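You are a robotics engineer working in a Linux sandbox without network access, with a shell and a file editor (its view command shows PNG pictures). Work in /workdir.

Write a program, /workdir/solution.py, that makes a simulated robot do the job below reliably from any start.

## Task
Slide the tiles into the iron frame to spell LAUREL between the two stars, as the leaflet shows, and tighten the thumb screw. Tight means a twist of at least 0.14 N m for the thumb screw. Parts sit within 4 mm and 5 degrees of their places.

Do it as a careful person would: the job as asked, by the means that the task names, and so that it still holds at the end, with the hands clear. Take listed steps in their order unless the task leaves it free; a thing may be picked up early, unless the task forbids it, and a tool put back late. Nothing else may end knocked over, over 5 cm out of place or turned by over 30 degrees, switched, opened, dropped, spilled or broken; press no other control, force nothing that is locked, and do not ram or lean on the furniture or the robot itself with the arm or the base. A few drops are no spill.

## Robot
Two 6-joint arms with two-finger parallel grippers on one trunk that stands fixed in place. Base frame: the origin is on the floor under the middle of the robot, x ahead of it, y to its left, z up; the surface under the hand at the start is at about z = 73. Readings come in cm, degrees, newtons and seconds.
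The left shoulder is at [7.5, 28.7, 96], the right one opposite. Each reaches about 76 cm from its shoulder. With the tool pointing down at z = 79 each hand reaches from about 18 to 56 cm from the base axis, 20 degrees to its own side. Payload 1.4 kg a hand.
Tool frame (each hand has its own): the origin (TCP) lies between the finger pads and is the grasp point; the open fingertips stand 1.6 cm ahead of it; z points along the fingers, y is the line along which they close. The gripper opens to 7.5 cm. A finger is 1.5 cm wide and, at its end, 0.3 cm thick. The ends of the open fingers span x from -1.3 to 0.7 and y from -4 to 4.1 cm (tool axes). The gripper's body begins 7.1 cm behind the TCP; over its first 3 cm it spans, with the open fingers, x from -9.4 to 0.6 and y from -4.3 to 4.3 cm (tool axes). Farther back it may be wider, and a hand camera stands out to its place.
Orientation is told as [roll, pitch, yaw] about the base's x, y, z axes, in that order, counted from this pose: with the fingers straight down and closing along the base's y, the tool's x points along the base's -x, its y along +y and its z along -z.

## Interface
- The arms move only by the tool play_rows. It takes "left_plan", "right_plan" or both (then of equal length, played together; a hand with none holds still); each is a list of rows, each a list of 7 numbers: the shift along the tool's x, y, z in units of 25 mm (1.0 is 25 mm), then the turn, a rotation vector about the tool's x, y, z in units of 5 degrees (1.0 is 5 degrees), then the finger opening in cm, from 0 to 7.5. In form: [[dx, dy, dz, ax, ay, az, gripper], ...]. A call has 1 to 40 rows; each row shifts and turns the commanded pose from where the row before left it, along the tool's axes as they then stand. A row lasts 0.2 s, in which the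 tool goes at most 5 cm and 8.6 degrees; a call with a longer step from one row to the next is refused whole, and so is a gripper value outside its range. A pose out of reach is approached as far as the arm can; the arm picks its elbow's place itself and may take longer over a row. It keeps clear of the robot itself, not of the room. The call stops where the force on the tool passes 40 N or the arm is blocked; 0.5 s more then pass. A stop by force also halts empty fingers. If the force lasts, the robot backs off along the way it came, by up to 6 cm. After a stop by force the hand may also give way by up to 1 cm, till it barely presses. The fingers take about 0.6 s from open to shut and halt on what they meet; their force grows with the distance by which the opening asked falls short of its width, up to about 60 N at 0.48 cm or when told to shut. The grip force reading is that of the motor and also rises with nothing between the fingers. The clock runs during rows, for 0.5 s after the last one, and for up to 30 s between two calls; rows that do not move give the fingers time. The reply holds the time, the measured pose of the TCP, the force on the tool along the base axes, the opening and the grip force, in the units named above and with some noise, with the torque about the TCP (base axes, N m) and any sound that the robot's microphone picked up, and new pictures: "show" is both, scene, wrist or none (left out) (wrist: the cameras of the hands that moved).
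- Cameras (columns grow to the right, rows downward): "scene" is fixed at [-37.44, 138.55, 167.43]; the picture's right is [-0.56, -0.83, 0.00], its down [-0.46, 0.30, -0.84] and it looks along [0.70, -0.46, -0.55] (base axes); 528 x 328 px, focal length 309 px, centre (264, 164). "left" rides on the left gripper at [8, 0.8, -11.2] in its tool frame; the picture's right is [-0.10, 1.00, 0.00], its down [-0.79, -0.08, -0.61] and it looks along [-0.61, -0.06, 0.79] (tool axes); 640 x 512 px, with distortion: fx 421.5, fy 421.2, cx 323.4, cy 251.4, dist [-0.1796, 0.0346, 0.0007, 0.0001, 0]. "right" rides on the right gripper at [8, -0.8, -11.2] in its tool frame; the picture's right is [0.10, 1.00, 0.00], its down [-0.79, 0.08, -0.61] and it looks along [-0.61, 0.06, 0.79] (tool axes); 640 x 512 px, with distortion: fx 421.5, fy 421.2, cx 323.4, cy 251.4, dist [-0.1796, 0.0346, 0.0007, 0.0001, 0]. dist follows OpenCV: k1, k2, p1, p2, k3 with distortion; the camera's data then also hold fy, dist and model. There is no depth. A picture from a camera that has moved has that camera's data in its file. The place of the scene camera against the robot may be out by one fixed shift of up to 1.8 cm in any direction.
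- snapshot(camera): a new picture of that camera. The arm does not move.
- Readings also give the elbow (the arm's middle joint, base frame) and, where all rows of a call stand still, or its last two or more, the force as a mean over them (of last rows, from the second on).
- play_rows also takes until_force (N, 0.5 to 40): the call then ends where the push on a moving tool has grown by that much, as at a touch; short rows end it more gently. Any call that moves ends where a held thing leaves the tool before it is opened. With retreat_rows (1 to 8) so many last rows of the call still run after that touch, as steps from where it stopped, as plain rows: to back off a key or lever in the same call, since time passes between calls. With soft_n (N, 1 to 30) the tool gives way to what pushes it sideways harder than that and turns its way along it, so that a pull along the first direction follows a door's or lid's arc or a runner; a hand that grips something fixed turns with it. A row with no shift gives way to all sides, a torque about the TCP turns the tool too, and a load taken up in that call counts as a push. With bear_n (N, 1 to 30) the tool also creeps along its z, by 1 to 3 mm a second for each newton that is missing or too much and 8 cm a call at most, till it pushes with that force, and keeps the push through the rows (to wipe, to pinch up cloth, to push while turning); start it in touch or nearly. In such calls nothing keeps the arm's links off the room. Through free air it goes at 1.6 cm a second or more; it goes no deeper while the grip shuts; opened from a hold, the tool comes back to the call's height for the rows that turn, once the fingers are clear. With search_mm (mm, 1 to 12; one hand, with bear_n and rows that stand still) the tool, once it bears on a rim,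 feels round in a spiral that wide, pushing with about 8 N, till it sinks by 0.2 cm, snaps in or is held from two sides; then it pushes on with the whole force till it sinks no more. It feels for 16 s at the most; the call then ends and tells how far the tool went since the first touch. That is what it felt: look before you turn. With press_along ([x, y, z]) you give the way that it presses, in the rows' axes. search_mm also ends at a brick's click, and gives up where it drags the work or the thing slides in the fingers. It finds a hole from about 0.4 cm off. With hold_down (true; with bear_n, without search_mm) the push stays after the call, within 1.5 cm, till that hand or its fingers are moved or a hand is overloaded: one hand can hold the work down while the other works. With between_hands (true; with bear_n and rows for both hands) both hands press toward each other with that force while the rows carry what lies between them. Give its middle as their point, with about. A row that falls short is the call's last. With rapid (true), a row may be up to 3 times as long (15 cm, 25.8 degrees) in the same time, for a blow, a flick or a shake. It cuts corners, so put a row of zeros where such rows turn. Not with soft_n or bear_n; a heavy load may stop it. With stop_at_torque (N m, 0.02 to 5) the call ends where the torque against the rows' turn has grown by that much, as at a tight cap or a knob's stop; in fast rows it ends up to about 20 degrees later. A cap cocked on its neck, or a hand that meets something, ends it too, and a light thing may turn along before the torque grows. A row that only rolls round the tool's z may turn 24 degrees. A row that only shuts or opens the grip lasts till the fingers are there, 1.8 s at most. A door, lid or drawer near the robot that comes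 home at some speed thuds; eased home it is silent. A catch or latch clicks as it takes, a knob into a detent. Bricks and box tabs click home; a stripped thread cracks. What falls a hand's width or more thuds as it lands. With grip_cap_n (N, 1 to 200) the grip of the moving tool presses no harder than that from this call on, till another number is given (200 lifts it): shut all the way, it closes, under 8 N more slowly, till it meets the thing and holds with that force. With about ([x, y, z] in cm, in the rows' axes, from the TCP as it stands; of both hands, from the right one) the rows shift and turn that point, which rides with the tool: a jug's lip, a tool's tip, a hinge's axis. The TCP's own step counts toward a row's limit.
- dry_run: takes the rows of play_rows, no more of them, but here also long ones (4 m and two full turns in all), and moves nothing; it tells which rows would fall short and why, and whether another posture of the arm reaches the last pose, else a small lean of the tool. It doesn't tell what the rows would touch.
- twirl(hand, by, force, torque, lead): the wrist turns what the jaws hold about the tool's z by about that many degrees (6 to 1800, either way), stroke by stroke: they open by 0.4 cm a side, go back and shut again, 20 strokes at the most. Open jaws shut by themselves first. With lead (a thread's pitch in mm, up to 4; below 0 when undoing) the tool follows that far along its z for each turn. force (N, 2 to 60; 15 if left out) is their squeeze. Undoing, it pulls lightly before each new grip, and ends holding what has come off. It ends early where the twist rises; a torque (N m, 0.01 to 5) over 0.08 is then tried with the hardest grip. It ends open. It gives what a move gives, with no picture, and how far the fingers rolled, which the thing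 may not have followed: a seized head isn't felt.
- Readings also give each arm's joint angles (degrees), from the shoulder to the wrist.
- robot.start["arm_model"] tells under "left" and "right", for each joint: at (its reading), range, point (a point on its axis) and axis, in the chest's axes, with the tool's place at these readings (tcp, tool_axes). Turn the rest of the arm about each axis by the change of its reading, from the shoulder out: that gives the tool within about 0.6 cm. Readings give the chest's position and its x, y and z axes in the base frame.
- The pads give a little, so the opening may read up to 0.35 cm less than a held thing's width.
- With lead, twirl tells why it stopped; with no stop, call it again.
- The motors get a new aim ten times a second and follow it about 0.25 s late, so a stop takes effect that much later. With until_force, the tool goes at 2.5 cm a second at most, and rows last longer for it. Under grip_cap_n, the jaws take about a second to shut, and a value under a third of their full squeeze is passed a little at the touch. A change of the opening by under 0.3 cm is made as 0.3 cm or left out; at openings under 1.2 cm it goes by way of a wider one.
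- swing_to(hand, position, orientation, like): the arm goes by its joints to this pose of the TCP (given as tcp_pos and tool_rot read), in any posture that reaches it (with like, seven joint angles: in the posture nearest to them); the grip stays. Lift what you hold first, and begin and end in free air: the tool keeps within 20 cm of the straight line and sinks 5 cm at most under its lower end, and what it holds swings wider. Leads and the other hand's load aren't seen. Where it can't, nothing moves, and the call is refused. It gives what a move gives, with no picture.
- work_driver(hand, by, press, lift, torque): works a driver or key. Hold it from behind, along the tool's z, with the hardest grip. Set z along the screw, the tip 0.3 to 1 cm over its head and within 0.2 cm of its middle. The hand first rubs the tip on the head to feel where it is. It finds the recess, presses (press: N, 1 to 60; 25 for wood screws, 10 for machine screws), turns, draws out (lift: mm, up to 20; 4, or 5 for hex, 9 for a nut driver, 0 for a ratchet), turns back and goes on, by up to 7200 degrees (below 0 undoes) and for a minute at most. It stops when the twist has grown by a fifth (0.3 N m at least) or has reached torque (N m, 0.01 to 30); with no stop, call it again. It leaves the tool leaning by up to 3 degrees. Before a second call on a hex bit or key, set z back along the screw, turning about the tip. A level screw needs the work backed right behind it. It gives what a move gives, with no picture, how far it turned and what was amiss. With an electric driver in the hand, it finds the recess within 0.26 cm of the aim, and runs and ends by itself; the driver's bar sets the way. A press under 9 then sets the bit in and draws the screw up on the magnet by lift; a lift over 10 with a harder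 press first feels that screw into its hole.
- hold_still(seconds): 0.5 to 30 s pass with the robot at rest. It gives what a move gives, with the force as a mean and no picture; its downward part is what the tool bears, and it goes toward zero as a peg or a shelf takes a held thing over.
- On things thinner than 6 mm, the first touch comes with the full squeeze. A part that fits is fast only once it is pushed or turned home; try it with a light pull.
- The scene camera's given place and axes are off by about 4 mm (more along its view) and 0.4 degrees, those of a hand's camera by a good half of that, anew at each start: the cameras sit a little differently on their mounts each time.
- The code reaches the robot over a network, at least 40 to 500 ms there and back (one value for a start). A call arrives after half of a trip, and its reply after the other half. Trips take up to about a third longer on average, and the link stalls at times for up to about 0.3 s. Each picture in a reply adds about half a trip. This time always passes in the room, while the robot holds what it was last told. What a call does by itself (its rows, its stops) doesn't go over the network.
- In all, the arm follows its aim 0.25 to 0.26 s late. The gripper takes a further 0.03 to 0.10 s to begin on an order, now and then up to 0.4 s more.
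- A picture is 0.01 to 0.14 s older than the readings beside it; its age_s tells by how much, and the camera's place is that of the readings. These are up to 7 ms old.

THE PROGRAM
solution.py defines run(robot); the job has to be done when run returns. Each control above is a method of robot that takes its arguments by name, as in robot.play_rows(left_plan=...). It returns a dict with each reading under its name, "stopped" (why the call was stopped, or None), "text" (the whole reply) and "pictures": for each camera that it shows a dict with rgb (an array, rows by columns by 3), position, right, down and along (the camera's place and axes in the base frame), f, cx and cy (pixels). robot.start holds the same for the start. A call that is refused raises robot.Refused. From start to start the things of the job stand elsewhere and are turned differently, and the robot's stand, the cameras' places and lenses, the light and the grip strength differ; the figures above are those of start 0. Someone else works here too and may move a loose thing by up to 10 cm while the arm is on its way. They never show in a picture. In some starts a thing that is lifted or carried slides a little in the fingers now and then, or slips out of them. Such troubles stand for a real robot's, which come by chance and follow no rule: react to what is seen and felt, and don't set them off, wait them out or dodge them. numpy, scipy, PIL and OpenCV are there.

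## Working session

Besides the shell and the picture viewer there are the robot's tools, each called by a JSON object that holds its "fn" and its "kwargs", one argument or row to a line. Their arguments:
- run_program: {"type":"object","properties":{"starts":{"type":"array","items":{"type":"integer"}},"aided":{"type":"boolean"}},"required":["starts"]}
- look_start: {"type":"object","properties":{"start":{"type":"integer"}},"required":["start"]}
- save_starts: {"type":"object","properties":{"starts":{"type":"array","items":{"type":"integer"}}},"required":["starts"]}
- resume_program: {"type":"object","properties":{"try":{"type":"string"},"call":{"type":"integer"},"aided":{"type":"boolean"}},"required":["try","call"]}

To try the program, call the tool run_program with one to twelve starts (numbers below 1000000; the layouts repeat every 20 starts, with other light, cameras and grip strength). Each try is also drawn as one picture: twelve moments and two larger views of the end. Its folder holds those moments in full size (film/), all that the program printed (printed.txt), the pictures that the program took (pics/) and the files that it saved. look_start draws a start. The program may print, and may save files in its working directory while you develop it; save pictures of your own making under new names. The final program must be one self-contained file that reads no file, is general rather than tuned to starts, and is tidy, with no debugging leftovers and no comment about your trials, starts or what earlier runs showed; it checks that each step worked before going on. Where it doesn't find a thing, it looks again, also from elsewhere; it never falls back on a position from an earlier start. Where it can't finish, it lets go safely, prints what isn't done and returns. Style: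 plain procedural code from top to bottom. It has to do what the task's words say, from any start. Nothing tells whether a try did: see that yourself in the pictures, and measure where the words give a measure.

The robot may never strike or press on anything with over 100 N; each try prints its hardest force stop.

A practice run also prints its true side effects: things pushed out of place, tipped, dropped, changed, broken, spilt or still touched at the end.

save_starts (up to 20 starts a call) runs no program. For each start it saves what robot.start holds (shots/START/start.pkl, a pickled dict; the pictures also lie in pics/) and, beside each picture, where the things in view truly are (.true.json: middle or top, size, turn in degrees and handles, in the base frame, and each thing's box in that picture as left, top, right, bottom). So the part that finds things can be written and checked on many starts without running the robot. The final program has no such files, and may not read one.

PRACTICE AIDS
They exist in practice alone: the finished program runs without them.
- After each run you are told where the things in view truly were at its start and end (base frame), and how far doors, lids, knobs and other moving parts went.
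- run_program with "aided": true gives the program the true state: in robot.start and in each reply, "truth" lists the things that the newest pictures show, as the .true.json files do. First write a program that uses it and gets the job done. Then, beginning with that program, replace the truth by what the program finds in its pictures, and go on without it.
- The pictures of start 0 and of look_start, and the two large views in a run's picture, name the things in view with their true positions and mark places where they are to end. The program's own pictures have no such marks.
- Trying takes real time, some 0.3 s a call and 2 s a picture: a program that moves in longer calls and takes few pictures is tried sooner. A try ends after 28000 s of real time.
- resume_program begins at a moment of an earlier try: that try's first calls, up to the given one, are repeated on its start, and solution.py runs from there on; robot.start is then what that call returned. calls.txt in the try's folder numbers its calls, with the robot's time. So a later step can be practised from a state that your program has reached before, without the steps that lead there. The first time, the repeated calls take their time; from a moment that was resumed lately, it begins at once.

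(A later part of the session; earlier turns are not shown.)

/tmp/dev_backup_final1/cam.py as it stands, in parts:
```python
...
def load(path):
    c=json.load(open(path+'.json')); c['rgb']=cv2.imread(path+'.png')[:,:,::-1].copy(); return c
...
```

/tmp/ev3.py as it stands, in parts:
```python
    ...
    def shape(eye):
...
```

{"fn": "run_program", "kwargs": {
  "starts": [101,104,108,112,119,126,133,135,142,149,150,157],
  "aided": false
}}

```text
start 101: the program ran to its end; ended at 762 s after 391 calls; force stops 0; side effects: none; picture: runs/049_start101/film.png
truly, at the start (base frame, cm): star tile middle [56.1, 32.5, 75.6], turned -88.0 degrees; letter l tile middle [45.4, -10.5, 75.6], turned -93.0 degrees; letter a tile middle [56.1, -17.5, 75.6], turned -89.0 degrees; letter u tile middle [45.4, 39.5, 75.6], turned 88.0 degrees; letter r tile middle [56.1, -10.5, 75.6], turned -92.0 degrees; letter e tile middle [45.4, -17.5, 75.6], turned -87.0 degrees; letter l tile middle [56.1, 39.5, 75.6], turned 91.0 degrees; star tile middle [45.4, 32.5, 75.6], turned -91.0 degrees; thumb screw middle [64.4, -14.0, 76.1], turned -90.0 degrees
truly, at the end (base frame, cm): star tile middle [46.8, -0.5, 75.5], turned -90.0 degrees; letter l tile middle [46.9, 20.5, 75.5], turned -90.0 degrees; letter a tile middle [46.9, 17.0, 75.5], turned -90.0 degrees; letter u tile middle [46.9, 13.5, 75.5], turned -90.0 degrees; letter r tile middle [46.9, 10.0, 75.5], turned -90.0 degrees; letter e tile middle [46.9, 6.5, 75.5], turned -90.0 degrees; letter l tile middle [46.9, 3.0, 75.5], turned -90.0 degrees; star tile middle [46.9, 24.0, 75.5], turned -90.0 degrees; thumb screw middle [46.9, -3.1, 75.8], turned -71.0 degrees; iron frame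 middle [46.9, 11.0, 75.3], turned -90.0 degrees; tile work board middle [55.4, 11.0, 74.2], turned -90.0 degrees
Done: the tiles are in the frame and the thumb screw is tight.

start 104: the program ran to its end; ended at 779 s after 404 calls; force stops 0; side effects: none; picture: runs/049_start104/film.png
truly, at the start (base frame, cm): star tile middle [56.1, 27.5, 75.6], turned -88.0 degrees; letter l tile middle [45.4, -15.5, 75.6], turned -93.0 degrees; letter a tile middle [56.1, -22.5, 75.6], turned -89.0 degrees; letter u tile middle [45.4, 34.5, 75.6], turned 88.0 degrees; letter r tile middle [56.1, -15.5, 75.6], turned -92.0 degrees; letter e tile middle [45.4, -22.5, 75.6], turned -87.0 degrees; letter l tile middle [56.1, 34.5, 75.6], turned 91.0 degrees; star tile middle [45.4, 27.5, 75.6], turned -91.0 degrees; thumb screw middle [64.4, -19.0, 76.1], turned -90.0 degrees
truly, at the end (base frame, cm): star tile middle [46.9, 19.0, 75.5], turned -90.0 degrees; letter l tile middle [46.9, 15.5, 75.5], turned -90.0 degrees; letter a tile middle [46.9, 12.0, 75.5], turned -90.0 degrees; letter u tile middle [46.9, 8.5, 75.5], turned -90.0 degrees; letter r tile middle [46.9, 4.9, 75.5], turned -90.0 degrees; letter e tile middle [46.9, 1.4, 75.5], turned -90.0 degrees; letter l tile middle [46.9, -2.1, 75.5], turned -90.0 degrees; star tile middle [46.8, -5.7, 75.5], turned -90.0 degrees; thumb screw middle [46.9, -8.1, 75.8], turned -71.0 degrees; iron frame middle [46.9, 6.0, 75.3], turned -90.0 degrees; tile work board middle [55.4, 6.0, 74.2], turned -90.0 degrees
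Done: the tiles are in the frame and the thumb screw is tight.

start 108: the program ran to its end; ended at 747 s after 400 calls; force stops 0; side effects: none; picture: runs/049_start108/film.png
truly, at the start (base frame, cm): star tile middle [56.1, 32.5, 75.6], turned -88.0 degrees; letter l tile middle [45.4, -10.5, 75.6], turned -93.0 degrees; letter a tile middle [56.1, -17.5, 75.6], turned -89.0 degrees; letter u tile middle [45.4, 39.5, 75.6], turned 88.0 degrees; letter r tile middle [56.1, -10.5, 75.6], turned -92.0 degrees; letter e tile middle [45.4, -17.5, 75.6], turned -87.0 degrees; letter l tile middle [56.1, 39.5, 75.6], turned 91.0 degrees; star tile middle [45.4, 32.5, 75.6], turned -91.0 degrees; thumb screw middle [64.4, -14.0, 76.1], turned -90.0 degrees; iron frame middle [46.9, 11.0, 75.3], turned -90.0 degrees; tile work board middle [55.4, 11.0, 74.2], turned -90.0 degrees
truly, at the end (base frame, cm): star tile middle [46.8, -0.6, 75.5], turned -90.0 degrees; letter l tile middle [47.0, 20.5, 75.5], turned -90.0 degrees; letter a tile middle [46.9, 17.0, 75.5], turned -90.0 degrees; letter u tile middle [46.9, 13.5, 75.5], turned -90.0 degrees; letter r tile middle [46.9, 10.0, 75.5], turned -90.0 degrees; letter e tile middle [46.9, 6.5, 75.5], turned -90.0 degrees; letter l tile middle [46.9, 3.0, 75.5], turned -90.0 degrees; star tile middle [47.0, 24.0, 75.5], turned -90.0 degrees; thumb screw middle [46.9, -3.1, 75.8], turned -70.0 degrees; iron frame middle [46.9, 11.0, 75.3], turned -90.0 degrees; tile work board middle [55.4, 11.0, 74.2], turned -90.0 degrees
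Done: the tiles are in the frame and the thumb screw is tight.

start 112: the program ran to its end; ended at 789 s after 393 calls; force stops 0; side effects: none; picture: runs/049_start112/film.png
truly, at the start (base frame, cm): star tile middle [56.1, 22.5, 75.6], turned -88.0 degrees; letter l tile middle [45.4, -20.5, 75.6], turned -93.0 degrees; letter a tile middle [56.1, -27.5, 75.6], turned -89.0 degrees; letter u tile middle [45.4, 29.5, 75.6], turned 88.0 degrees; letter r tile middle [56.1, -20.5, 75.6], turned -92.0 degrees; letter e tile middle [45.4, -27.5, 75.6], turned -87.0 degrees; letter l tile middle [56.1, 29.5, 75.6], turned 91.0 degrees; star tile middle [45.4, 22.5, 75.6], turned -91.0 degrees
truly, at the end (base frame, cm): star tile middle [46.9, 14.0, 75.5], turned -90.0 degrees; letter l tile middle [46.9, 10.5, 75.5], turned -90.0 degrees; letter a tile middle [47.0, 7.0, 75.5], turned -90.0 degrees; letter u tile middle [47.0, 3.5, 75.5], turned -90.0 degrees; letter r tile middle [47.0, 0.0, 75.5], turned -90.0 degrees; letter e tile middle [46.9, -3.5, 75.5], turned -90.0 degrees; letter l tile middle [46.9, -7.0, 75.5], turned -90.0 degrees; star tile middle [46.9, -10.6, 75.5], turned -90.0 degrees; iron frame middle [46.9, 1.0, 75.3], turned -90.0 degrees; tile work board middle [55.4, 1.0, 74.2], turned -90.0 degrees
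Done: the tiles are in the frame and the thumb screw is tight.

start 119: the program ran to its end; ended at 793 s after 406 calls; force stops 0; side effects: none; picture: runs/049_start119/film.png
truly, at the start (base frame, cm): star tile middle [56.1, 27.5, 75.6], turned -88.0 degrees; letter l tile middle [45.4, -15.5, 75.6], turned -93.0 degrees; letter a tile middle [56.1, -22.5, 75.6], turned -89.0 degrees; letter u tile middle [45.4, 34.5, 75.6], turned 88.0 degrees; letter r tile middle [56.1, -15.5, 75.6], turned -92.0 degrees; letter e tile middle [45.4, -22.5, 75.6], turned -87.0 degrees; letter l tile middle [56.1, 34.5, 75.6], turned 91.0 degrees; star tile middle [45.4, 27.5, 75.6], turned -91.0 degrees; iron frame middle [46.9, 6.0, 75.3], turned -90.0 degrees; tile work board middle [55.4, 6.0, 74.2], turned -90.0 degrees
truly, at the end (base frame, cm): star tile middle [46.9, 19.0, 75.5], turned -90.0 degrees; letter l tile middle [46.9, 15.5, 75.5], turned -90.0 degrees; letter a tile middle [46.9, 12.0, 75.5], turned -90.0 degrees; letter u tile middle [46.9, 8.5, 75.5], turned -90.0 degrees; letter r tile middle [46.9, 5.0, 75.5], turned -90.0 degrees; letter e tile middle [46.9, 1.5, 75.5], turned -90.0 degrees; letter l tile middle [46.9, -2.0, 75.5], turned -90.0 degrees; star tile middle [46.9, -5.5, 75.5], turned -90.0 degrees; thumb screw middle [46.9, -8.1, 75.8], turned -72.0 degrees; iron frame middle [46.9, 6.0, 75.3], turned -90.0 degrees; tile work board middle [55.4, 6.0, 74.2], turned -90.0 degrees
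Done: the tiles are in the frame and the thumb screw is tight.

start 126: the program ran to its end; ended at 751 s after 387 calls; force stops 0; side effects: none; picture: runs/049_start126/film.png
truly, at the start (base frame, cm): star tile middle [56.1, 27.5, 75.6], turned -88.0 degrees; letter l tile middle [45.4, -15.5, 75.6], turned -93.0 degrees; letter a tile middle [56.1, -22.5, 75.6], turned -89.0 degrees; letter u tile middle [45.4, 34.5, 75.6], turned 88.0 degrees; letter r tile middle [56.1, -15.5, 75.6], turned -92.0 degrees; letter e tile middle [45.4, -22.5, 75.6], turned -87.0 degrees; letter l tile middle [56.1, 34.5, 75.6], turned 91.0 degrees; star tile middle [45.4, 27.5, 75.6], turned -91.0 degrees; thumb screw middle [64.4, -19.0, 76.1], turned -90.0 degrees; iron frame middle [46.9, 6.0, 75.3], turned -90.0 degrees; tile work board middle [55.4, 6.0, 74.2], turned -90.0 degrees
truly, at the end (base frame, cm): star tile middle [46.9, 19.0, 75.5], turned -90.0 degrees; letter l tile middle [46.9, 15.5, 75.5], turned -90.0 degrees; letter a tile middle [46.9, 12.0, 75.5], turned -90.0 degrees; letter u tile middle [46.9, 8.5, 75.5], turned -90.0 degrees; letter r tile middle [46.9, 5.0, 75.5], turned -90.0 degrees; letter e tile middle [46.8, 1.5, 75.5], turned -90.0 degrees; letter l tile middle [46.9, -2.0, 75.5], turned -90.0 degrees; star tile middle [46.8, -5.7, 75.5], turned -90.0 degrees; thumb screw middle [46.8, -8.0, 75.8], turned -70.0 degrees; iron frame middle [46.9, 6.1, 75.3], turned -90.0 degrees; tile work board middle [55.4, 6.0, 74.2], turned -90.0 degrees
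Done: the tiles are in the frame and the thumb screw is tight.

start 133: the program ran to its end; ended at 723 s after 400 calls; force stops 0; side effects: none; picture: runs/049_start133/film.png
truly, at the start (base frame, cm): star tile middle [56.1, 32.5, 75.6], turned -88.0 degrees; letter l tile middle [45.4, -10.5, 75.6], turned -93.0 degrees; letter a tile middle [56.1, -17.5, 75.6], turned -89.0 degrees; letter u tile middle [45.4, 39.5, 75.6], turned 88.0 degrees; letter r tile middle [56.1, -10.5, 75.6], turned -92.0 degrees; letter e tile middle [45.4, -17.5, 75.6], turned -87.0 degrees; letter l tile middle [56.1, 39.5, 75.6], turned 91.0 degrees; star tile middle [45.4, 32.5, 75.6], turned -91.0 degrees; thumb screw middle [64.4, -14.0, 76.1], turned -90.0 degrees; iron frame middle [46.9, 11.0, 75.3], turned -90.0 degrees; tile work board middle [55.4, 11.0, 74.2], turned -90.0 degrees
truly, at the end (base frame, cm): star tile middle [46.9, -0.5, 75.5], turned -90.0 degrees; letter l tile middle [46.9, 20.5, 75.5], turned -90.0 degrees; letter a tile middle [46.9, 17.0, 75.5], turned -90.0 degrees; letter u tile middle [46.9, 13.5, 75.5], turned -90.0 degrees; letter r tile middle [46.9, 10.0, 75.5], turned -90.0 degrees; letter e tile middle [46.9, 6.5, 75.5], turned -90.0 degrees; letter l tile middle [46.9, 3.0, 75.5], turned -90.0 degrees; star tile middle [46.9, 24.0, 75.5], turned -90.0 degrees; thumb screw middle [46.9, -3.1, 75.8], turned -70.0 degrees; iron frame middle [46.9, 11.0, 75.3], turned -90.0 degrees; tile work board middle [55.4, 11.0, 74.2], turned -90.0 degrees
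Done: the tiles are in the frame and the thumb screw is tight.

start 135: the program ran to its end; ended at 658 s after 362 calls; force stops 0; side effects: none; picture: runs/049_start135/film.png
truly, at the start (base frame, cm): star tile middle [56.1, 22.5, 75.6], turned -88.0 degrees; letter l tile middle [45.4, -20.5, 75.6], turned -93.0 degrees; letter a tile middle [56.1, -27.5, 75.6], turned -89.0 degrees; letter u tile middle [45.4, 29.5, 75.6], turned 88.0 degrees; letter r tile middle [56.1, -20.5, 75.6], turned -92.0 degrees; letter e tile middle [45.4, -27.5, 75.6], turned -87.0 degrees; letter l tile middle [56.1, 29.5, 75.6], turned 91.0 degrees; star tile middle [45.4, 22.5, 75.6], turned -91.0 degrees; iron frame middle [46.9, 1.0, 75.3], turned -90.0 degrees; tile work board middle [55.4, 1.0, 74.2], turned -90.0 degrees
truly, at the end (base frame, cm): star tile middle [46.9, 14.0, 75.5], turned -90.0 degrees; letter l tile middle [46.9, 10.5, 75.5], turned -90.0 degrees; letter a tile middle [46.9, 7.0, 75.5], turned -90.0 degrees; letter u tile middle [46.8, 3.5, 75.5], turned -90.0 degrees; letter r tile middle [46.8, 0.0, 75.5], turned -90.0 degrees; letter e tile middle [46.8, -3.5, 75.5], turned -90.0 degrees; letter l tile middle [46.8, -7.0, 75.5], turned -90.0 degrees; star tile middle [46.8, -10.5, 75.5], turned -90.0 degrees; iron frame middle [46.9, 1.1, 75.3], turned -90.0 degrees; tile work board middle [55.4, 1.0, 74.2], turned -90.0 degrees
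Done: the tiles are in the frame and the thumb screw is tight.

start 142: the program ran to its end; ended at 844 s after 445 calls; force stops 0; side effects: none; picture: runs/049_start142/film.png
truly, at the start (base frame, cm): star tile middle [56.1, 27.5, 75.6], turned -88.0 degrees; letter l tile middle [45.4, -15.5, 75.6], turned -93.0 degrees; letter a tile middle [56.1, -22.5, 75.6], turned -89.0 degrees; letter u tile middle [45.4, 34.5, 75.6], turned 88.0 degrees; letter r tile middle [56.1, -15.5, 75.6], turned -92.0 degrees; letter e tile middle [45.4, -22.5, 75.6], turned -87.0 degrees; letter l tile middle [56.1, 34.5, 75.6], turned 91.0 degrees; star tile middle [45.4, 27.5, 75.6], turned -91.0 degrees
truly, at the end (base frame, cm): star tile middle [46.9, -5.5, 75.5], turned -90.0 degrees; letter l tile middle [46.9, 15.5, 75.5], turned -90.0 degrees; letter a tile middle [46.9, 12.0, 75.5], turned -90.0 degrees; letter u tile middle [46.9, 8.5, 75.5], turned -90.0 degrees; letter r tile middle [46.9, 5.0, 75.5], turned -90.0 degrees; letter e tile middle [46.9, 1.5, 75.5], turned -90.0 degrees; letter l tile middle [46.9, -2.0, 75.5], turned -90.0 degrees; star tile middle [47.0, 19.0, 75.5], turned -90.0 degrees; thumb screw middle [46.9, -8.1, 75.8], turned -72.0 degrees; iron frame middle [46.9, 6.0, 75.3], turned -90.0 degrees; tile work board middle [55.4, 6.0, 74.2], turned -90.0 degrees
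Done: the tiles are in the frame and the thumb screw is tight.

start 149: the program ran to its end; ended at 812 s after 431 calls; force stops 0; side effects: none; picture: runs/049_start149/film.png
truly, at the start (base frame, cm): star tile middle [56.1, 32.5, 75.6], turned -88.0 degrees; letter l tile middle [45.4, -10.5, 75.6], turned -93.0 degrees; letter a tile middle [56.1, -17.5, 75.6], turned -89.0 degrees; letter u tile middle [45.4, 39.5, 75.6], turned 88.0 degrees; letter r tile middle [56.1, -10.5, 75.6], turned -92.0 degrees; letter e tile middle [45.4, -17.5, 75.6], turned -87.0 degrees; letter l tile middle [56.1, 39.5, 75.6], turned 91.0 degrees; star tile middle [45.4, 32.5, 75.6], turned -91.0 degrees; thumb screw middle [64.4, -14.0, 76.1], turned -90.0 degrees; iron frame middle [46.9, 11.0, 75.3], turned -90.0 degrees; tile work board middle [55.4, 11.0, 74.2], turned -90.0 degrees
truly, at the end (base frame, cm): star tile middle [46.8, -0.5, 75.5], turned -90.0 degrees; letter l tile middle [47.0, 20.5, 75.5], turned -90.0 degrees; letter a tile middle [46.9, 17.0, 75.5], turned -90.0 degrees; letter u tile middle [46.9, 13.5, 75.5], turned -90.0 degrees; letter r tile middle [46.9, 10.0, 75.5], turned -90.0 degrees; letter e tile middle [46.9, 6.5, 75.5], turned -90.0 degrees; letter l tile middle [46.9, 3.0, 75.5], turned -90.0 degrees; star tile middle [46.9, 24.0, 75.5], turned -90.0 degrees; thumb screw middle [46.9, -3.0, 75.8], turned -66.0 degrees; iron frame middle [46.9, 11.1, 75.3], turned -90.0 degrees; tile work board middle [55.4, 11.0, 74.2], turned -90.0 degrees
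Done: the tiles are in the frame and the thumb screw is tight.

start 150: the program ran to its end; ended at 697 s after 374 calls; force stops 0; side effects: none; picture: runs/049_start150/film.png
truly, at the start (base frame, cm): star tile middle [56.1, 27.5, 75.6], turned -88.0 degrees; letter l tile middle [45.4, -15.5, 75.6], turned -93.0 degrees; letter a tile middle [56.1, -22.5, 75.6], turned -89.0 degrees; letter u tile middle [45.4, 34.5, 75.6], turned 88.0 degrees; letter r tile middle [56.1, -15.5, 75.6], turned -92.0 degrees; letter e tile middle [45.4, -22.5, 75.6], turned -87.0 degrees; letter l tile middle [56.1, 34.5, 75.6], turned 91.0 degrees; star tile middle [45.4, 27.5, 75.6], turned -91.0 degrees; thumb screw middle [64.4, -19.0, 76.1], turned -90.0 degrees
truly, at the end (base frame, cm): star tile middle [46.9, 19.0, 75.5], turned -90.0 degrees; letter l tile middle [47.0, 15.5, 75.5], turned -90.0 degrees; letter a tile middle [46.9, 12.0, 75.5], turned -90.0 degrees; letter u tile middle [46.9, 8.5, 75.5], turned -90.0 degrees; letter r tile middle [46.9, 5.0, 75.5], turned -90.0 degrees; letter e tile middle [46.9, 1.5, 75.5], turned -90.0 degrees; letter l tile middle [46.9, -2.0, 75.5], turned -90.0 degrees; star tile middle [46.9, -5.5, 75.5], turned -90.0 degrees; thumb screw middle [46.9, -8.1, 75.8], turned -71.0 degrees; iron frame middle [46.9, 6.0, 75.3], turned -90.0 degrees; tile work board middle [55.4, 6.0, 74.2], turned -90.0 degrees
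Done: the tiles are in the frame and the thumb screw is tight.

start 157: the program ran to its end; ended at 725 s after 405 calls; force stops 0; side effects: none; picture: runs/049_start157/film.png
truly, at the start (base frame, cm): star tile middle [56.1, 27.5, 75.6], turned -88.0 degrees; letter l tile middle [45.4, -15.5, 75.6], turned -93.0 degrees; letter a tile middle [56.1, -22.5, 75.6], turned -89.0 degrees; letter u tile middle [45.4, 34.5, 75.6], turned 88.0 degrees; letter r tile middle [56.1, -15.5, 75.6], turned -92.0 degrees; letter e tile middle [45.4, -22.5, 75.6], turned -87.0 degrees; letter l tile middle [56.1, 34.5, 75.6], turned 91.0 degrees; star tile middle [45.4, 27.5, 75.6], turned -91.0 degrees; thumb screw middle [64.4, -19.0, 76.1], turned -90.0 degrees; iron frame middle [46.9, 6.0, 75.3], turned -90.0 degrees; tile work board middle [55.4, 6.0, 74.2], turned -90.0 degrees
truly, at the end (base frame, cm): star tile middle [46.9, 19.0, 75.5], turned -90.0 degrees; letter l tile middle [47.0, 15.5, 75.5], turned -90.0 degrees; letter a tile middle [47.0, 12.0, 75.5], turned -90.0 degrees; letter u tile middle [47.0, 8.5, 75.5], turned -90.0 degrees; letter r tile middle [47.0, 5.0, 75.5], turned -90.0 degrees; letter e tile middle [47.0, 1.5, 75.5], turned -90.0 degrees; letter l tile middle [47.0, -2.0, 75.5], turned -90.0 degrees; star tile middle [47.0, -5.6, 75.5], turned -90.0 degrees; thumb screw middle [46.9, -8.1, 75.8], turned -72.0 degrees; iron frame middle [46.9, 6.0, 75.3], turned -90.0 degrees; tile work board middle [55.4, 6.0, 74.2], turned -90.0 degrees
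Done: the tiles are in the frame and the thumb screw is tight.
```

```bash
cd /workdir; md5sum solution.py runs/049_start101/solution.py; ls runs/049_start112 runs/049_start112/film; ls runs/049_start112/pics | tail -4; tail -32 runs/049_start112/calls.txt; cat runs/049_start112/printed.txt; cat runs/049_start112/pics/$(ls runs/049_start112/pics | grep json | tail -1)
```

```text
d54206801874d68bd64a6a22091cfd89  solution.py
d54206801874d68bd64a6a22091cfd89  runs/049_start101/solution.py
runs/049_start112:
calls.txt
film
film.png
pics
printed.txt
solution.py

runs/049_start112/film:
00_0s.png
01_29s.png
02_70s.png
03_98s.png
04_129s.png
05_193s.png
06_247s.png
07_348s.png
08_431s.png
09_533s.png
10_734s.png
11_789s.png
426_right.json
426_right.png
428_right.json
428_right.png
362 725.1 s snapshot
363 726.8 s play_rows
364 734.0 s play_rows
365 735.7 s play_rows
366 740.9 s play_rows
367 741.3 s snapshot
368 742.6 s play_rows
369 742.9 s snapshot
370 744.7 s play_rows
371 751.6 s play_rows
372 753.2 s play_rows
373 758.5 s play_rows
374 758.8 s snapshot
375 760.2 s play_rows
376 760.4 s snapshot
377 761.9 s play_rows
378 762.2 s snapshot
379 763.6 s play_rows
380 763.8 s snapshot
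381 765.6 s play_rows
382 772.2 s play_rows
383 773.2 s swing_to
384 774.4 s play_rows
385 775.7 s play_rows
386 776.9 s play_rows
387 778.1 s play_rows
388 779.2 s play_rows
389 780.4 s play_rows
390 781.7 s play_rows
391 783.2 s play_rows
392 785.0 s play_rows
393 789.2 s play_rows
Done: the tiles are in the frame and the thumb screw is tight.
{"position": [51.4, -22.34, 87.35], "right": [-0.8842, -0.4657, -0.0345], "down": [-0.3261, 0.5631, 0.7593], "along": [-0.3342, 0.6827, -0.6498], "f": 421.5, "cx": 323.4, "cy": 251.4, "fy": 421.2, "dist": [-0.1796, 0.0346, 0.0007, 0.0001, 0], "model": "radial", "age_s": 0.04}
```

```bash
cd /workdir && python - <<'E'
import cv2,glob,numpy as np
ims=[]
for d in sorted(glob.glob('runs/049_*')):
    f=sorted(glob.glob(d+'/pics/*.png'),key=lambda f:int(f.split('/')[-1].split('_')[0]))[-1]
    im=cv2.imread(f)[60:400,120:520].copy(); im=((im/255.)**0.75*255).astype(np.uint8)
    cv2.putText(im,d[-3:],(5,25),0,0.9,(0,255,255),2); ims.append(im)
cv2.imwrite('/tmp/m.png',np.vstack([np.hstack(ims[i:i+4]) for i in range(0,12,4)]))
E
```

```text
(no output)
```

View /tmp/m.png

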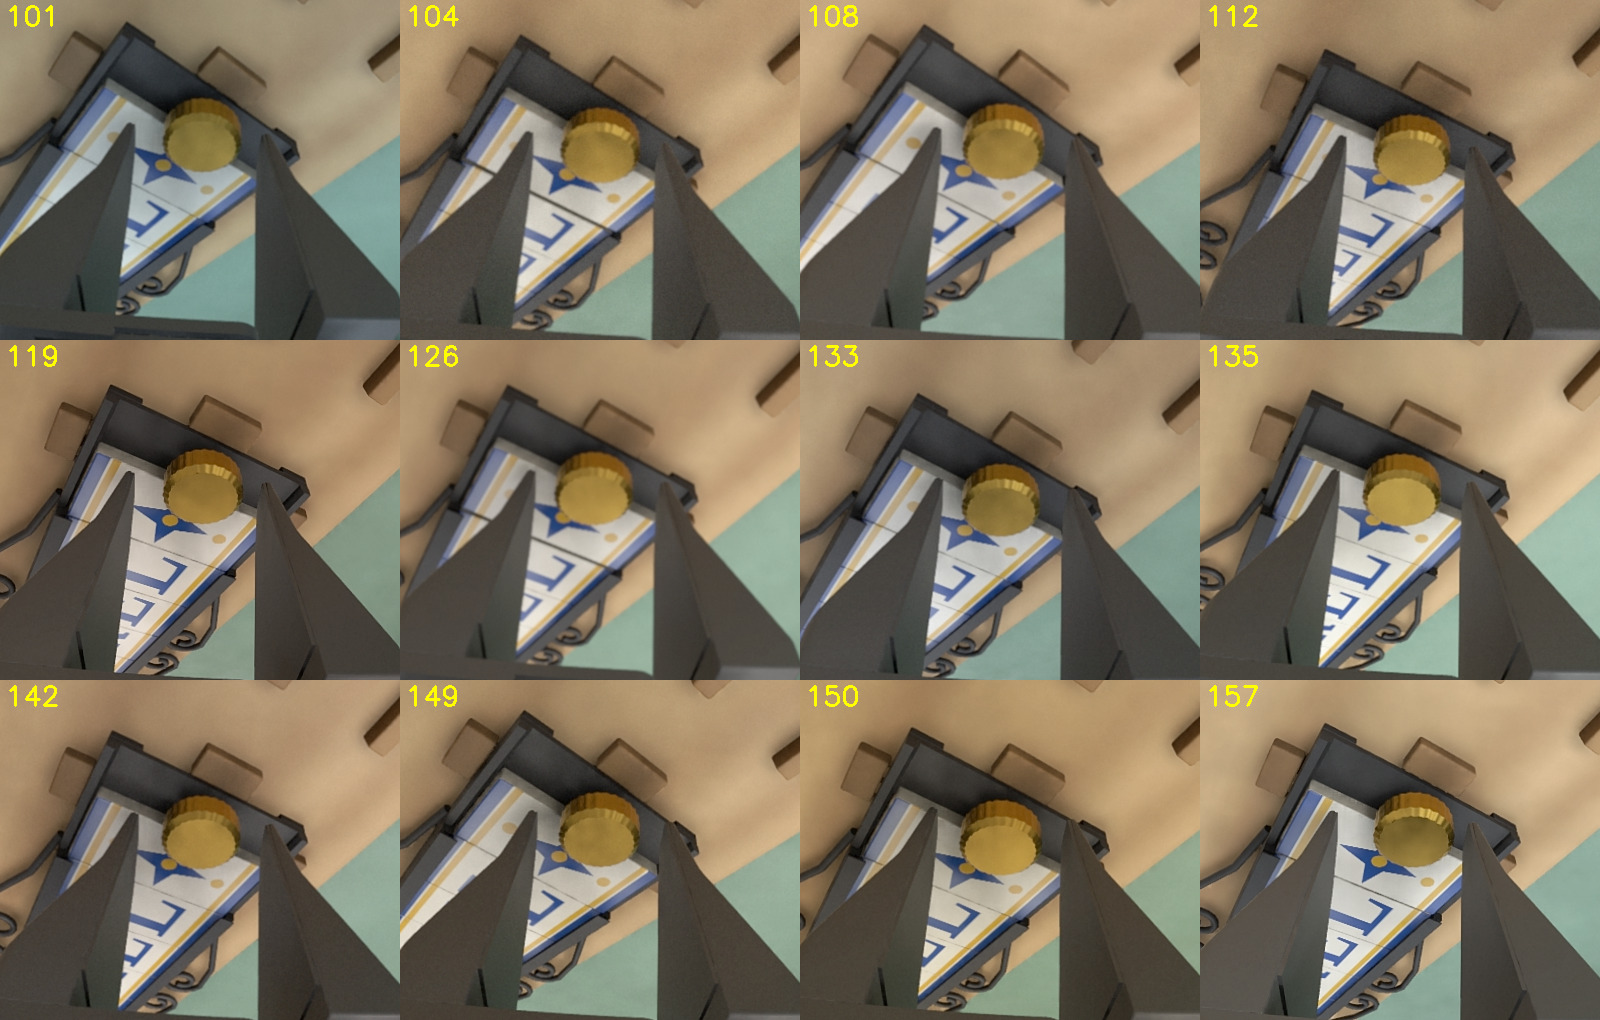

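```bash
cd /workdir && cat > /tmp/seq.py <<'E'
import glob,json,sys,numpy as np
for d in sorted(glob.glob('runs/'+sys.argv[1])):
    calls=[l.split() for l in open(d+'/calls.txt') if l[0].isdigit()]
    F=[f for f in sorted(glob.glob(d+'/pics/*.json'),key=lambda f:int(f.split('/')[-1].split('_')[0])) if '/000_' not in f]
    s='';k=0
    for c in calls:
        if c[3]=='snapshot':
            j=json.load(open(F[k])); k+=1
            h='L' if 'left' in F[k-1] else 'R'
            s+=(' [%s%s] '%(h,F[k-1].split('/')[-1][:3]) if j['position'][2]>98 else h.lower())
        elif c[3]=='swing_to': s+='!'
    print(d[-3:],s)
E
python /tmp/seq.py '049_*'; echo; python /tmp/seq.py '048_start9[2378]'
```

```text
101 !! [L004]  [R007]  [L010]  [R014] lllrrrrrrrrlllrrrrrrrrllrrrrrrrrllllllrrrrrrrrr [L184]  [R188]  [L191]  [R194] rrrrrrrrrrrrrrrrrllllrrrrrrr [L282]  [R285]  [L289]  [R292]  [L295] lllrrrrrrrrrrrrrrrrrrrrrr!rrrrrrrrrrrrrrrrrr!
104 !! [L004]  [R007]  [L009]  [R013] lllrrrrrrrrrrllrrrrrrrrrrrrrrrrrrrrlllrrrrrrrrrrrrrrrrrrrrrrrrrrr [R228] rrrrrrrr [L254]  [R258]  [L261]  [R264]  [L267] llllrrrrrrrllllrrrrrrrrrrrrrrrrrrrrrrr!rrrrrrrrrrrrrrrrr!
108 !! [L004]  [R007]  [L009]  [R013] lllrrrrrrrrrrlllrrrrrrrrllrrrrrrrrrllllllrrrrrrrrr [L189]  [R193]  [L196]  [R199] rrrrrrrrrrrrrrrrrrlllllrrrrrrr [L292]  [R295]  [L299]  [R302]  [L305] lllllrrrrrrrrrrrrrrrrrrrrr!rrrrrrrrrrrrrrrr!
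112 !! [L004]  [R007]  [L009]  [R013] lllrrrrrrrrrrrrrrrrrrrrrrrrrrrrrrllllrrrrrrrrrrrrrrrrrrrrrrrr [L219]  [R222]  [L226]  [R229]  [L232] llllrrrrrrrrrrlllrr! [R301] rrrrrrrrrrrrrrrrrrrrrr!rrrrrrrrrrrrrrrrrrrrrrr!
119 !! [L004]  [R007]  [L009]  [R013] llllrr! [R047] rrrrrrrrrllrrrrrrrrllrrrrrrrrrlllllrl [L177]  [L179]  [L181]  [L184]  [L186]  [L188]  [L190] r [R196] rrrrrrrrrrrrrrrrrrrrrrrrrllllr [R287] rrrrrrrlllllrrrrrrrrrrrrrrrrrrrrr!rrrrrrrrrrrrrrrrr!
126 !! [L004]  [R007]  [L009]  [R013] lllrrrrrrrrrrllrrrrrrrrllrrrrrrrrrrlllrrrrrrrrrrrrrrrrrrrrrrrrrrrllllrrrrrrrrlllrrrrrrrrrrrrrrrrrrrrrrrrrrrrrrrr!rrrrrrrrrrrrrrrrrr!
133 !! [L004]  [R007]  [L009]  [R013] llllrrrrrrrrlllrrrrrrrrrllrrrrrrrrrlllllrrrrrrrrrrr [L192]  [R195]  [L198] rrrrrrrrrrrrrrrrrrrrllllr [R276] rrrrrrrlllrrrrrrrr [R332] rrrrrrrrrrrrrr!rrrrrrrrrrrrrrrrrrr!
135 !! [L004]  [R007]  [L009]  [R013] lllrrrrrrrrrrrrrrrrrrrrrrrrrrrrrrrlllr [R148] rrrrrrrrrrrrrrrrrrrrrrrrr [L224] llllrrrrrrrrrlllrrrrrrrrrrrrrrrrrrrrrrr!rrrrrrrrrrrrrrr!
142 !! [L004]  [R007]  [L009]  [R013] lllrlllrrrrrrrrrrrllrrrrrrrrlllrrrrrrrrrrlllrrrrrr [R197] rrrrrrrrrrrrrrrrrrrrrrrrr [L270]  [R273]  [L277] lllllrrrrrrrr [L320]  [R323]  [L326]  [R329]  [L332]  [R336]  [L339] rrrrrrrrrrrrrrrrrrrrrrrrrrrrr!rrrrrrrrrrrrrrrrrrrrr!
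149 !! [L004]  [R007]  [L009]  [R013] llllrrrrrrrrlllrrrrrr [R096] rrrrrrrrllrrrrrrrrllllllrrrrrrrr [L203]  [R206]  [L210]  [R213] rrrrrrrrrrrrrrrrrrlllrrrrrrrr [L304]  [R307]  [L310]  [R313]  [L317] lllr!rrrrrrrrrrrrrrrrrrrrrrrrrrrr!rrrrrrrrrrrrrrrrrrrrr!
150 !! [L004]  [R007]  [L009]  [R013] lllrrrrrrrrrrllrrrrrrrrrrllrrrrrrrrrrlllrrrrrrrrrrrrrrrrrrrrrrrrrrlllllrrrrrrrlllrrrrrrrrrrrrrrrrrrr!rrrrrrrrrrrrrrrrrrrrr!
157 !! [L004]  [R007]  [L009]  [R013] lllrrrrrrrrrrrllrrrrrrrrrrrrrrrrrrlllrrrrrrrrrrrrrrrrrrrrrrrr [L221]  [R225]  [L228] llllrrrrrrrrrlllr [R287] rrrrrrrrrrrrrrrrrrrrrrrr!rrrrrrrrrrrrrrrrrrrrrrrrrrrrrrr!

t92 !! [L004]  [R007]  [L009]  [R013] lllrrrrrrrrrrrrrrrrrrrrrrrrrrrrrrrlllrrrrrrrrrrr! [R185] rrrrrrrrrrrrrrrrrrrrrllllrrrrrrrlllrrr! [R307] rrrrrrrrrrrrrrrrrrrrrr!rrrrrrrrrrrrrrrrrrrrr!
t93 !! [L004]  [R007]  [L009]  [R013] lllrrrrrrrrrlllrrrrrrrrrlllrrrrrrrrrlllllrrrrrrrr [L187]  [R191]  [L194] rrrr! [R212] rrrrrrrrrrrrrrrrrlllrrrrrrrlllrrrrrrrr [R331] rrrrrrrrrrrr!rrrrrrrrrrrrrrrrrrrr!
t97 !! [L004]  [R007]  [L009]  [R013] lllrrr! [R046] rrrrrrrrrllrrrrrrrrrrrrrrrrrrrlllrrrrrrrrrrrrrrrrrrrrrrrrr [L235]  [R239]  [L242] lllrrrrrrrrrlllrrrrrrrrrrrrrrrrrrrrrrr!rrrrrrrrrrrrrrrrr!
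t98 !! [L004]  [R007]  [L009]  [R013] lllrrrrrrrrrlllrrrrrr [R095] rrrrrrrrrrrllrrrrrrrrrrllllllrrrrrrrr [L214]  [R217]  [L220]  [R224] rrrrrrrrrrrrrrrrlllrrrrrrr [L307]  [R310]  [L313]  [R317]  [L320] lllrrrrrrrrrrrrrrrrrrr!rrrrrrrrrrrrrrrrrrr!
```

```bash
cd /workdir && python - <<'E'
import cv2,glob,numpy as np
ims=[]
for n in (112,135):
    im=cv2.imread(f'runs/049_start{n}/film.png')[600:1000]; e=cv2.imread(sorted(glob.glob(f'runs/049_start{n}/film/*'))[-1]); h,w=e.shape[:2]
    c=cv2.resize(e[int(h*.42):int(h*.82),int(w*.42):int(w*.72)],(480,400),interpolation=cv2.INTER_CUBIC)
    ims.append(np.hstack([c,im[:,640:]]))
cv2.imwrite('/tmp/m.png',np.vstack(ims))
E
```

```text
(no output)
```

View /tmp/m.png

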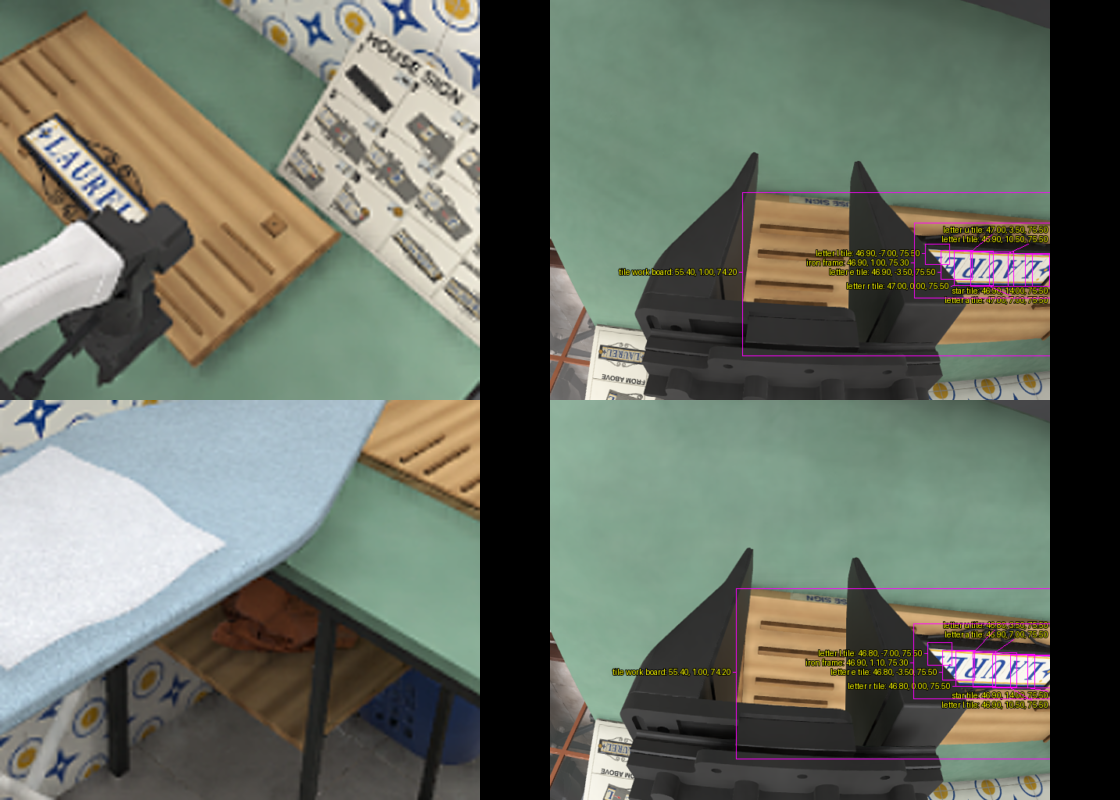

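```bash
cd /workdir && cat > /tmp/around.py <<'E'
import cv2,glob,sys,numpy as np
ims=[]
for a in sys.argv[1:]:
    d,n,b,c=a.split(':'); F=sorted([f for f in glob.glob(f'runs/{d}/pics/*.png')],key=lambda f:int(f.split('/')[-1].split('_')[0]))
    k=[i for i,f in enumerate(F) if int(f.split('/')[-1].split('_')[0])>=int(n)][0]
    for f in F[k-int(b):k+int(c)+1]:
        im=cv2.resize(cv2.imread(f)[::-1,::-1],None,fx=.5,fy=.5,interpolation=cv2.INTER_AREA); cv2.putText(im,d[-3:]+' '+f.split('/')[-1][:5],(5,20),0,0.6,(0,255,255),2); ims.append(im)
while len(ims)%5: ims.append(ims[0]*0)
cv2.imwrite('/tmp/m.png',np.vstack([np.hstack(ims[i:i+5]) for i in range(0,len(ims),5)]))
E
python /tmp/around.py 049_start119:177:6:8 049_start119:47:3:1; grep -n -B8 -A3 swing_to runs/049_start149/calls.txt | sed -n 8,24p
```

```text
282-282 558.3 s play_rows
283-283 559.7 s play_rows
284-284 561.5 s play_rows
285-285 565.4 s play_rows
286-286 570.1 s play_rows
287-287 570.2 s snapshot
288-288 571.8 s play_rows
289:289 572.7 s swing_to
290-290 572.8 s snapshot
291-291 574.9 s play_rows
292-292 575.0 s snapshot
--
343-343 635.2 s snapshot
344-344 636.3 s play_rows
345-345 636.4 s snapshot
346-346 637.5 s play_rows
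347-347 637.6 s snapshot
```

View /tmp/m.png

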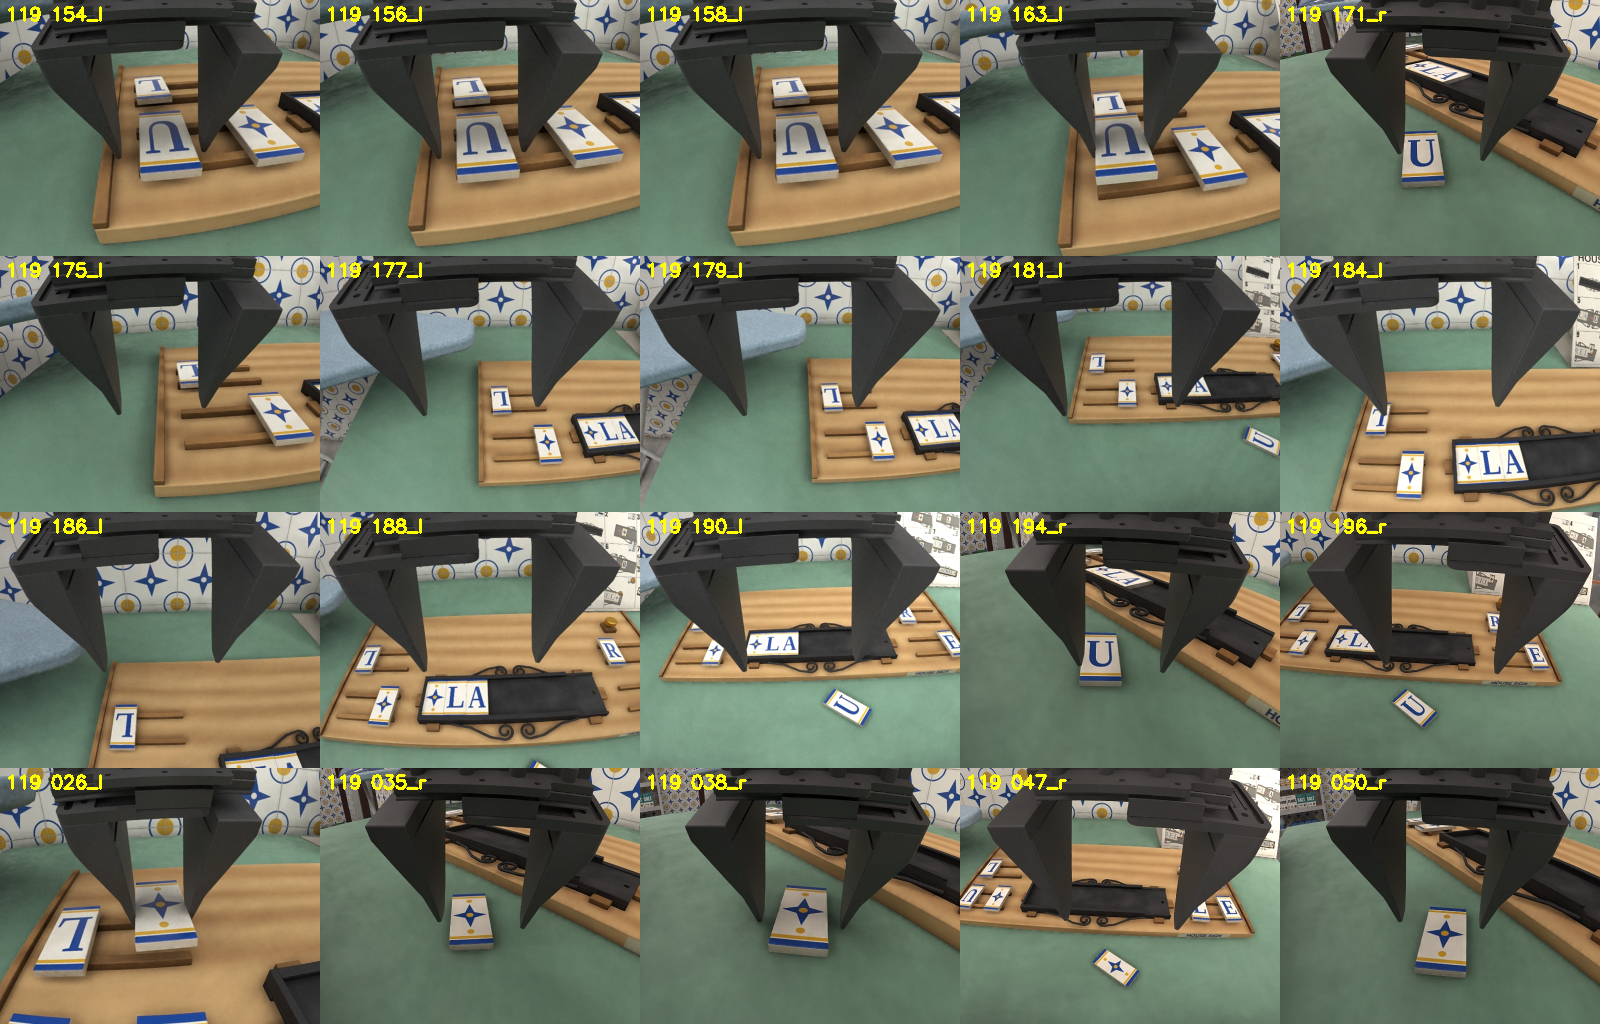

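```bash
cd /workdir && python /tmp/around.py 049_start104:228:3:1 049_start112:301:3:1 049_start133:276:1:0 049_start135:148:1:0 049_start157:287:0:0 049_start142:197:3:1 049_start149:96:3:1 && cp /tmp/m.png /tmp/m1.png && python /tmp/around.py 049_start142:320:0:7 049_start133:332:1:0 049_start149:335:1:3 049_start142:28:1:3; python - <<'E'
import cv2
for f in ('/tmp/m1.png','/tmp/m.png'): cv2.imwrite(f,cv2.resize(cv2.imread(f),None,fx=.85,fy=.85,interpolation=cv2.INTER_AREA))
E
```

```text
(no output)
```

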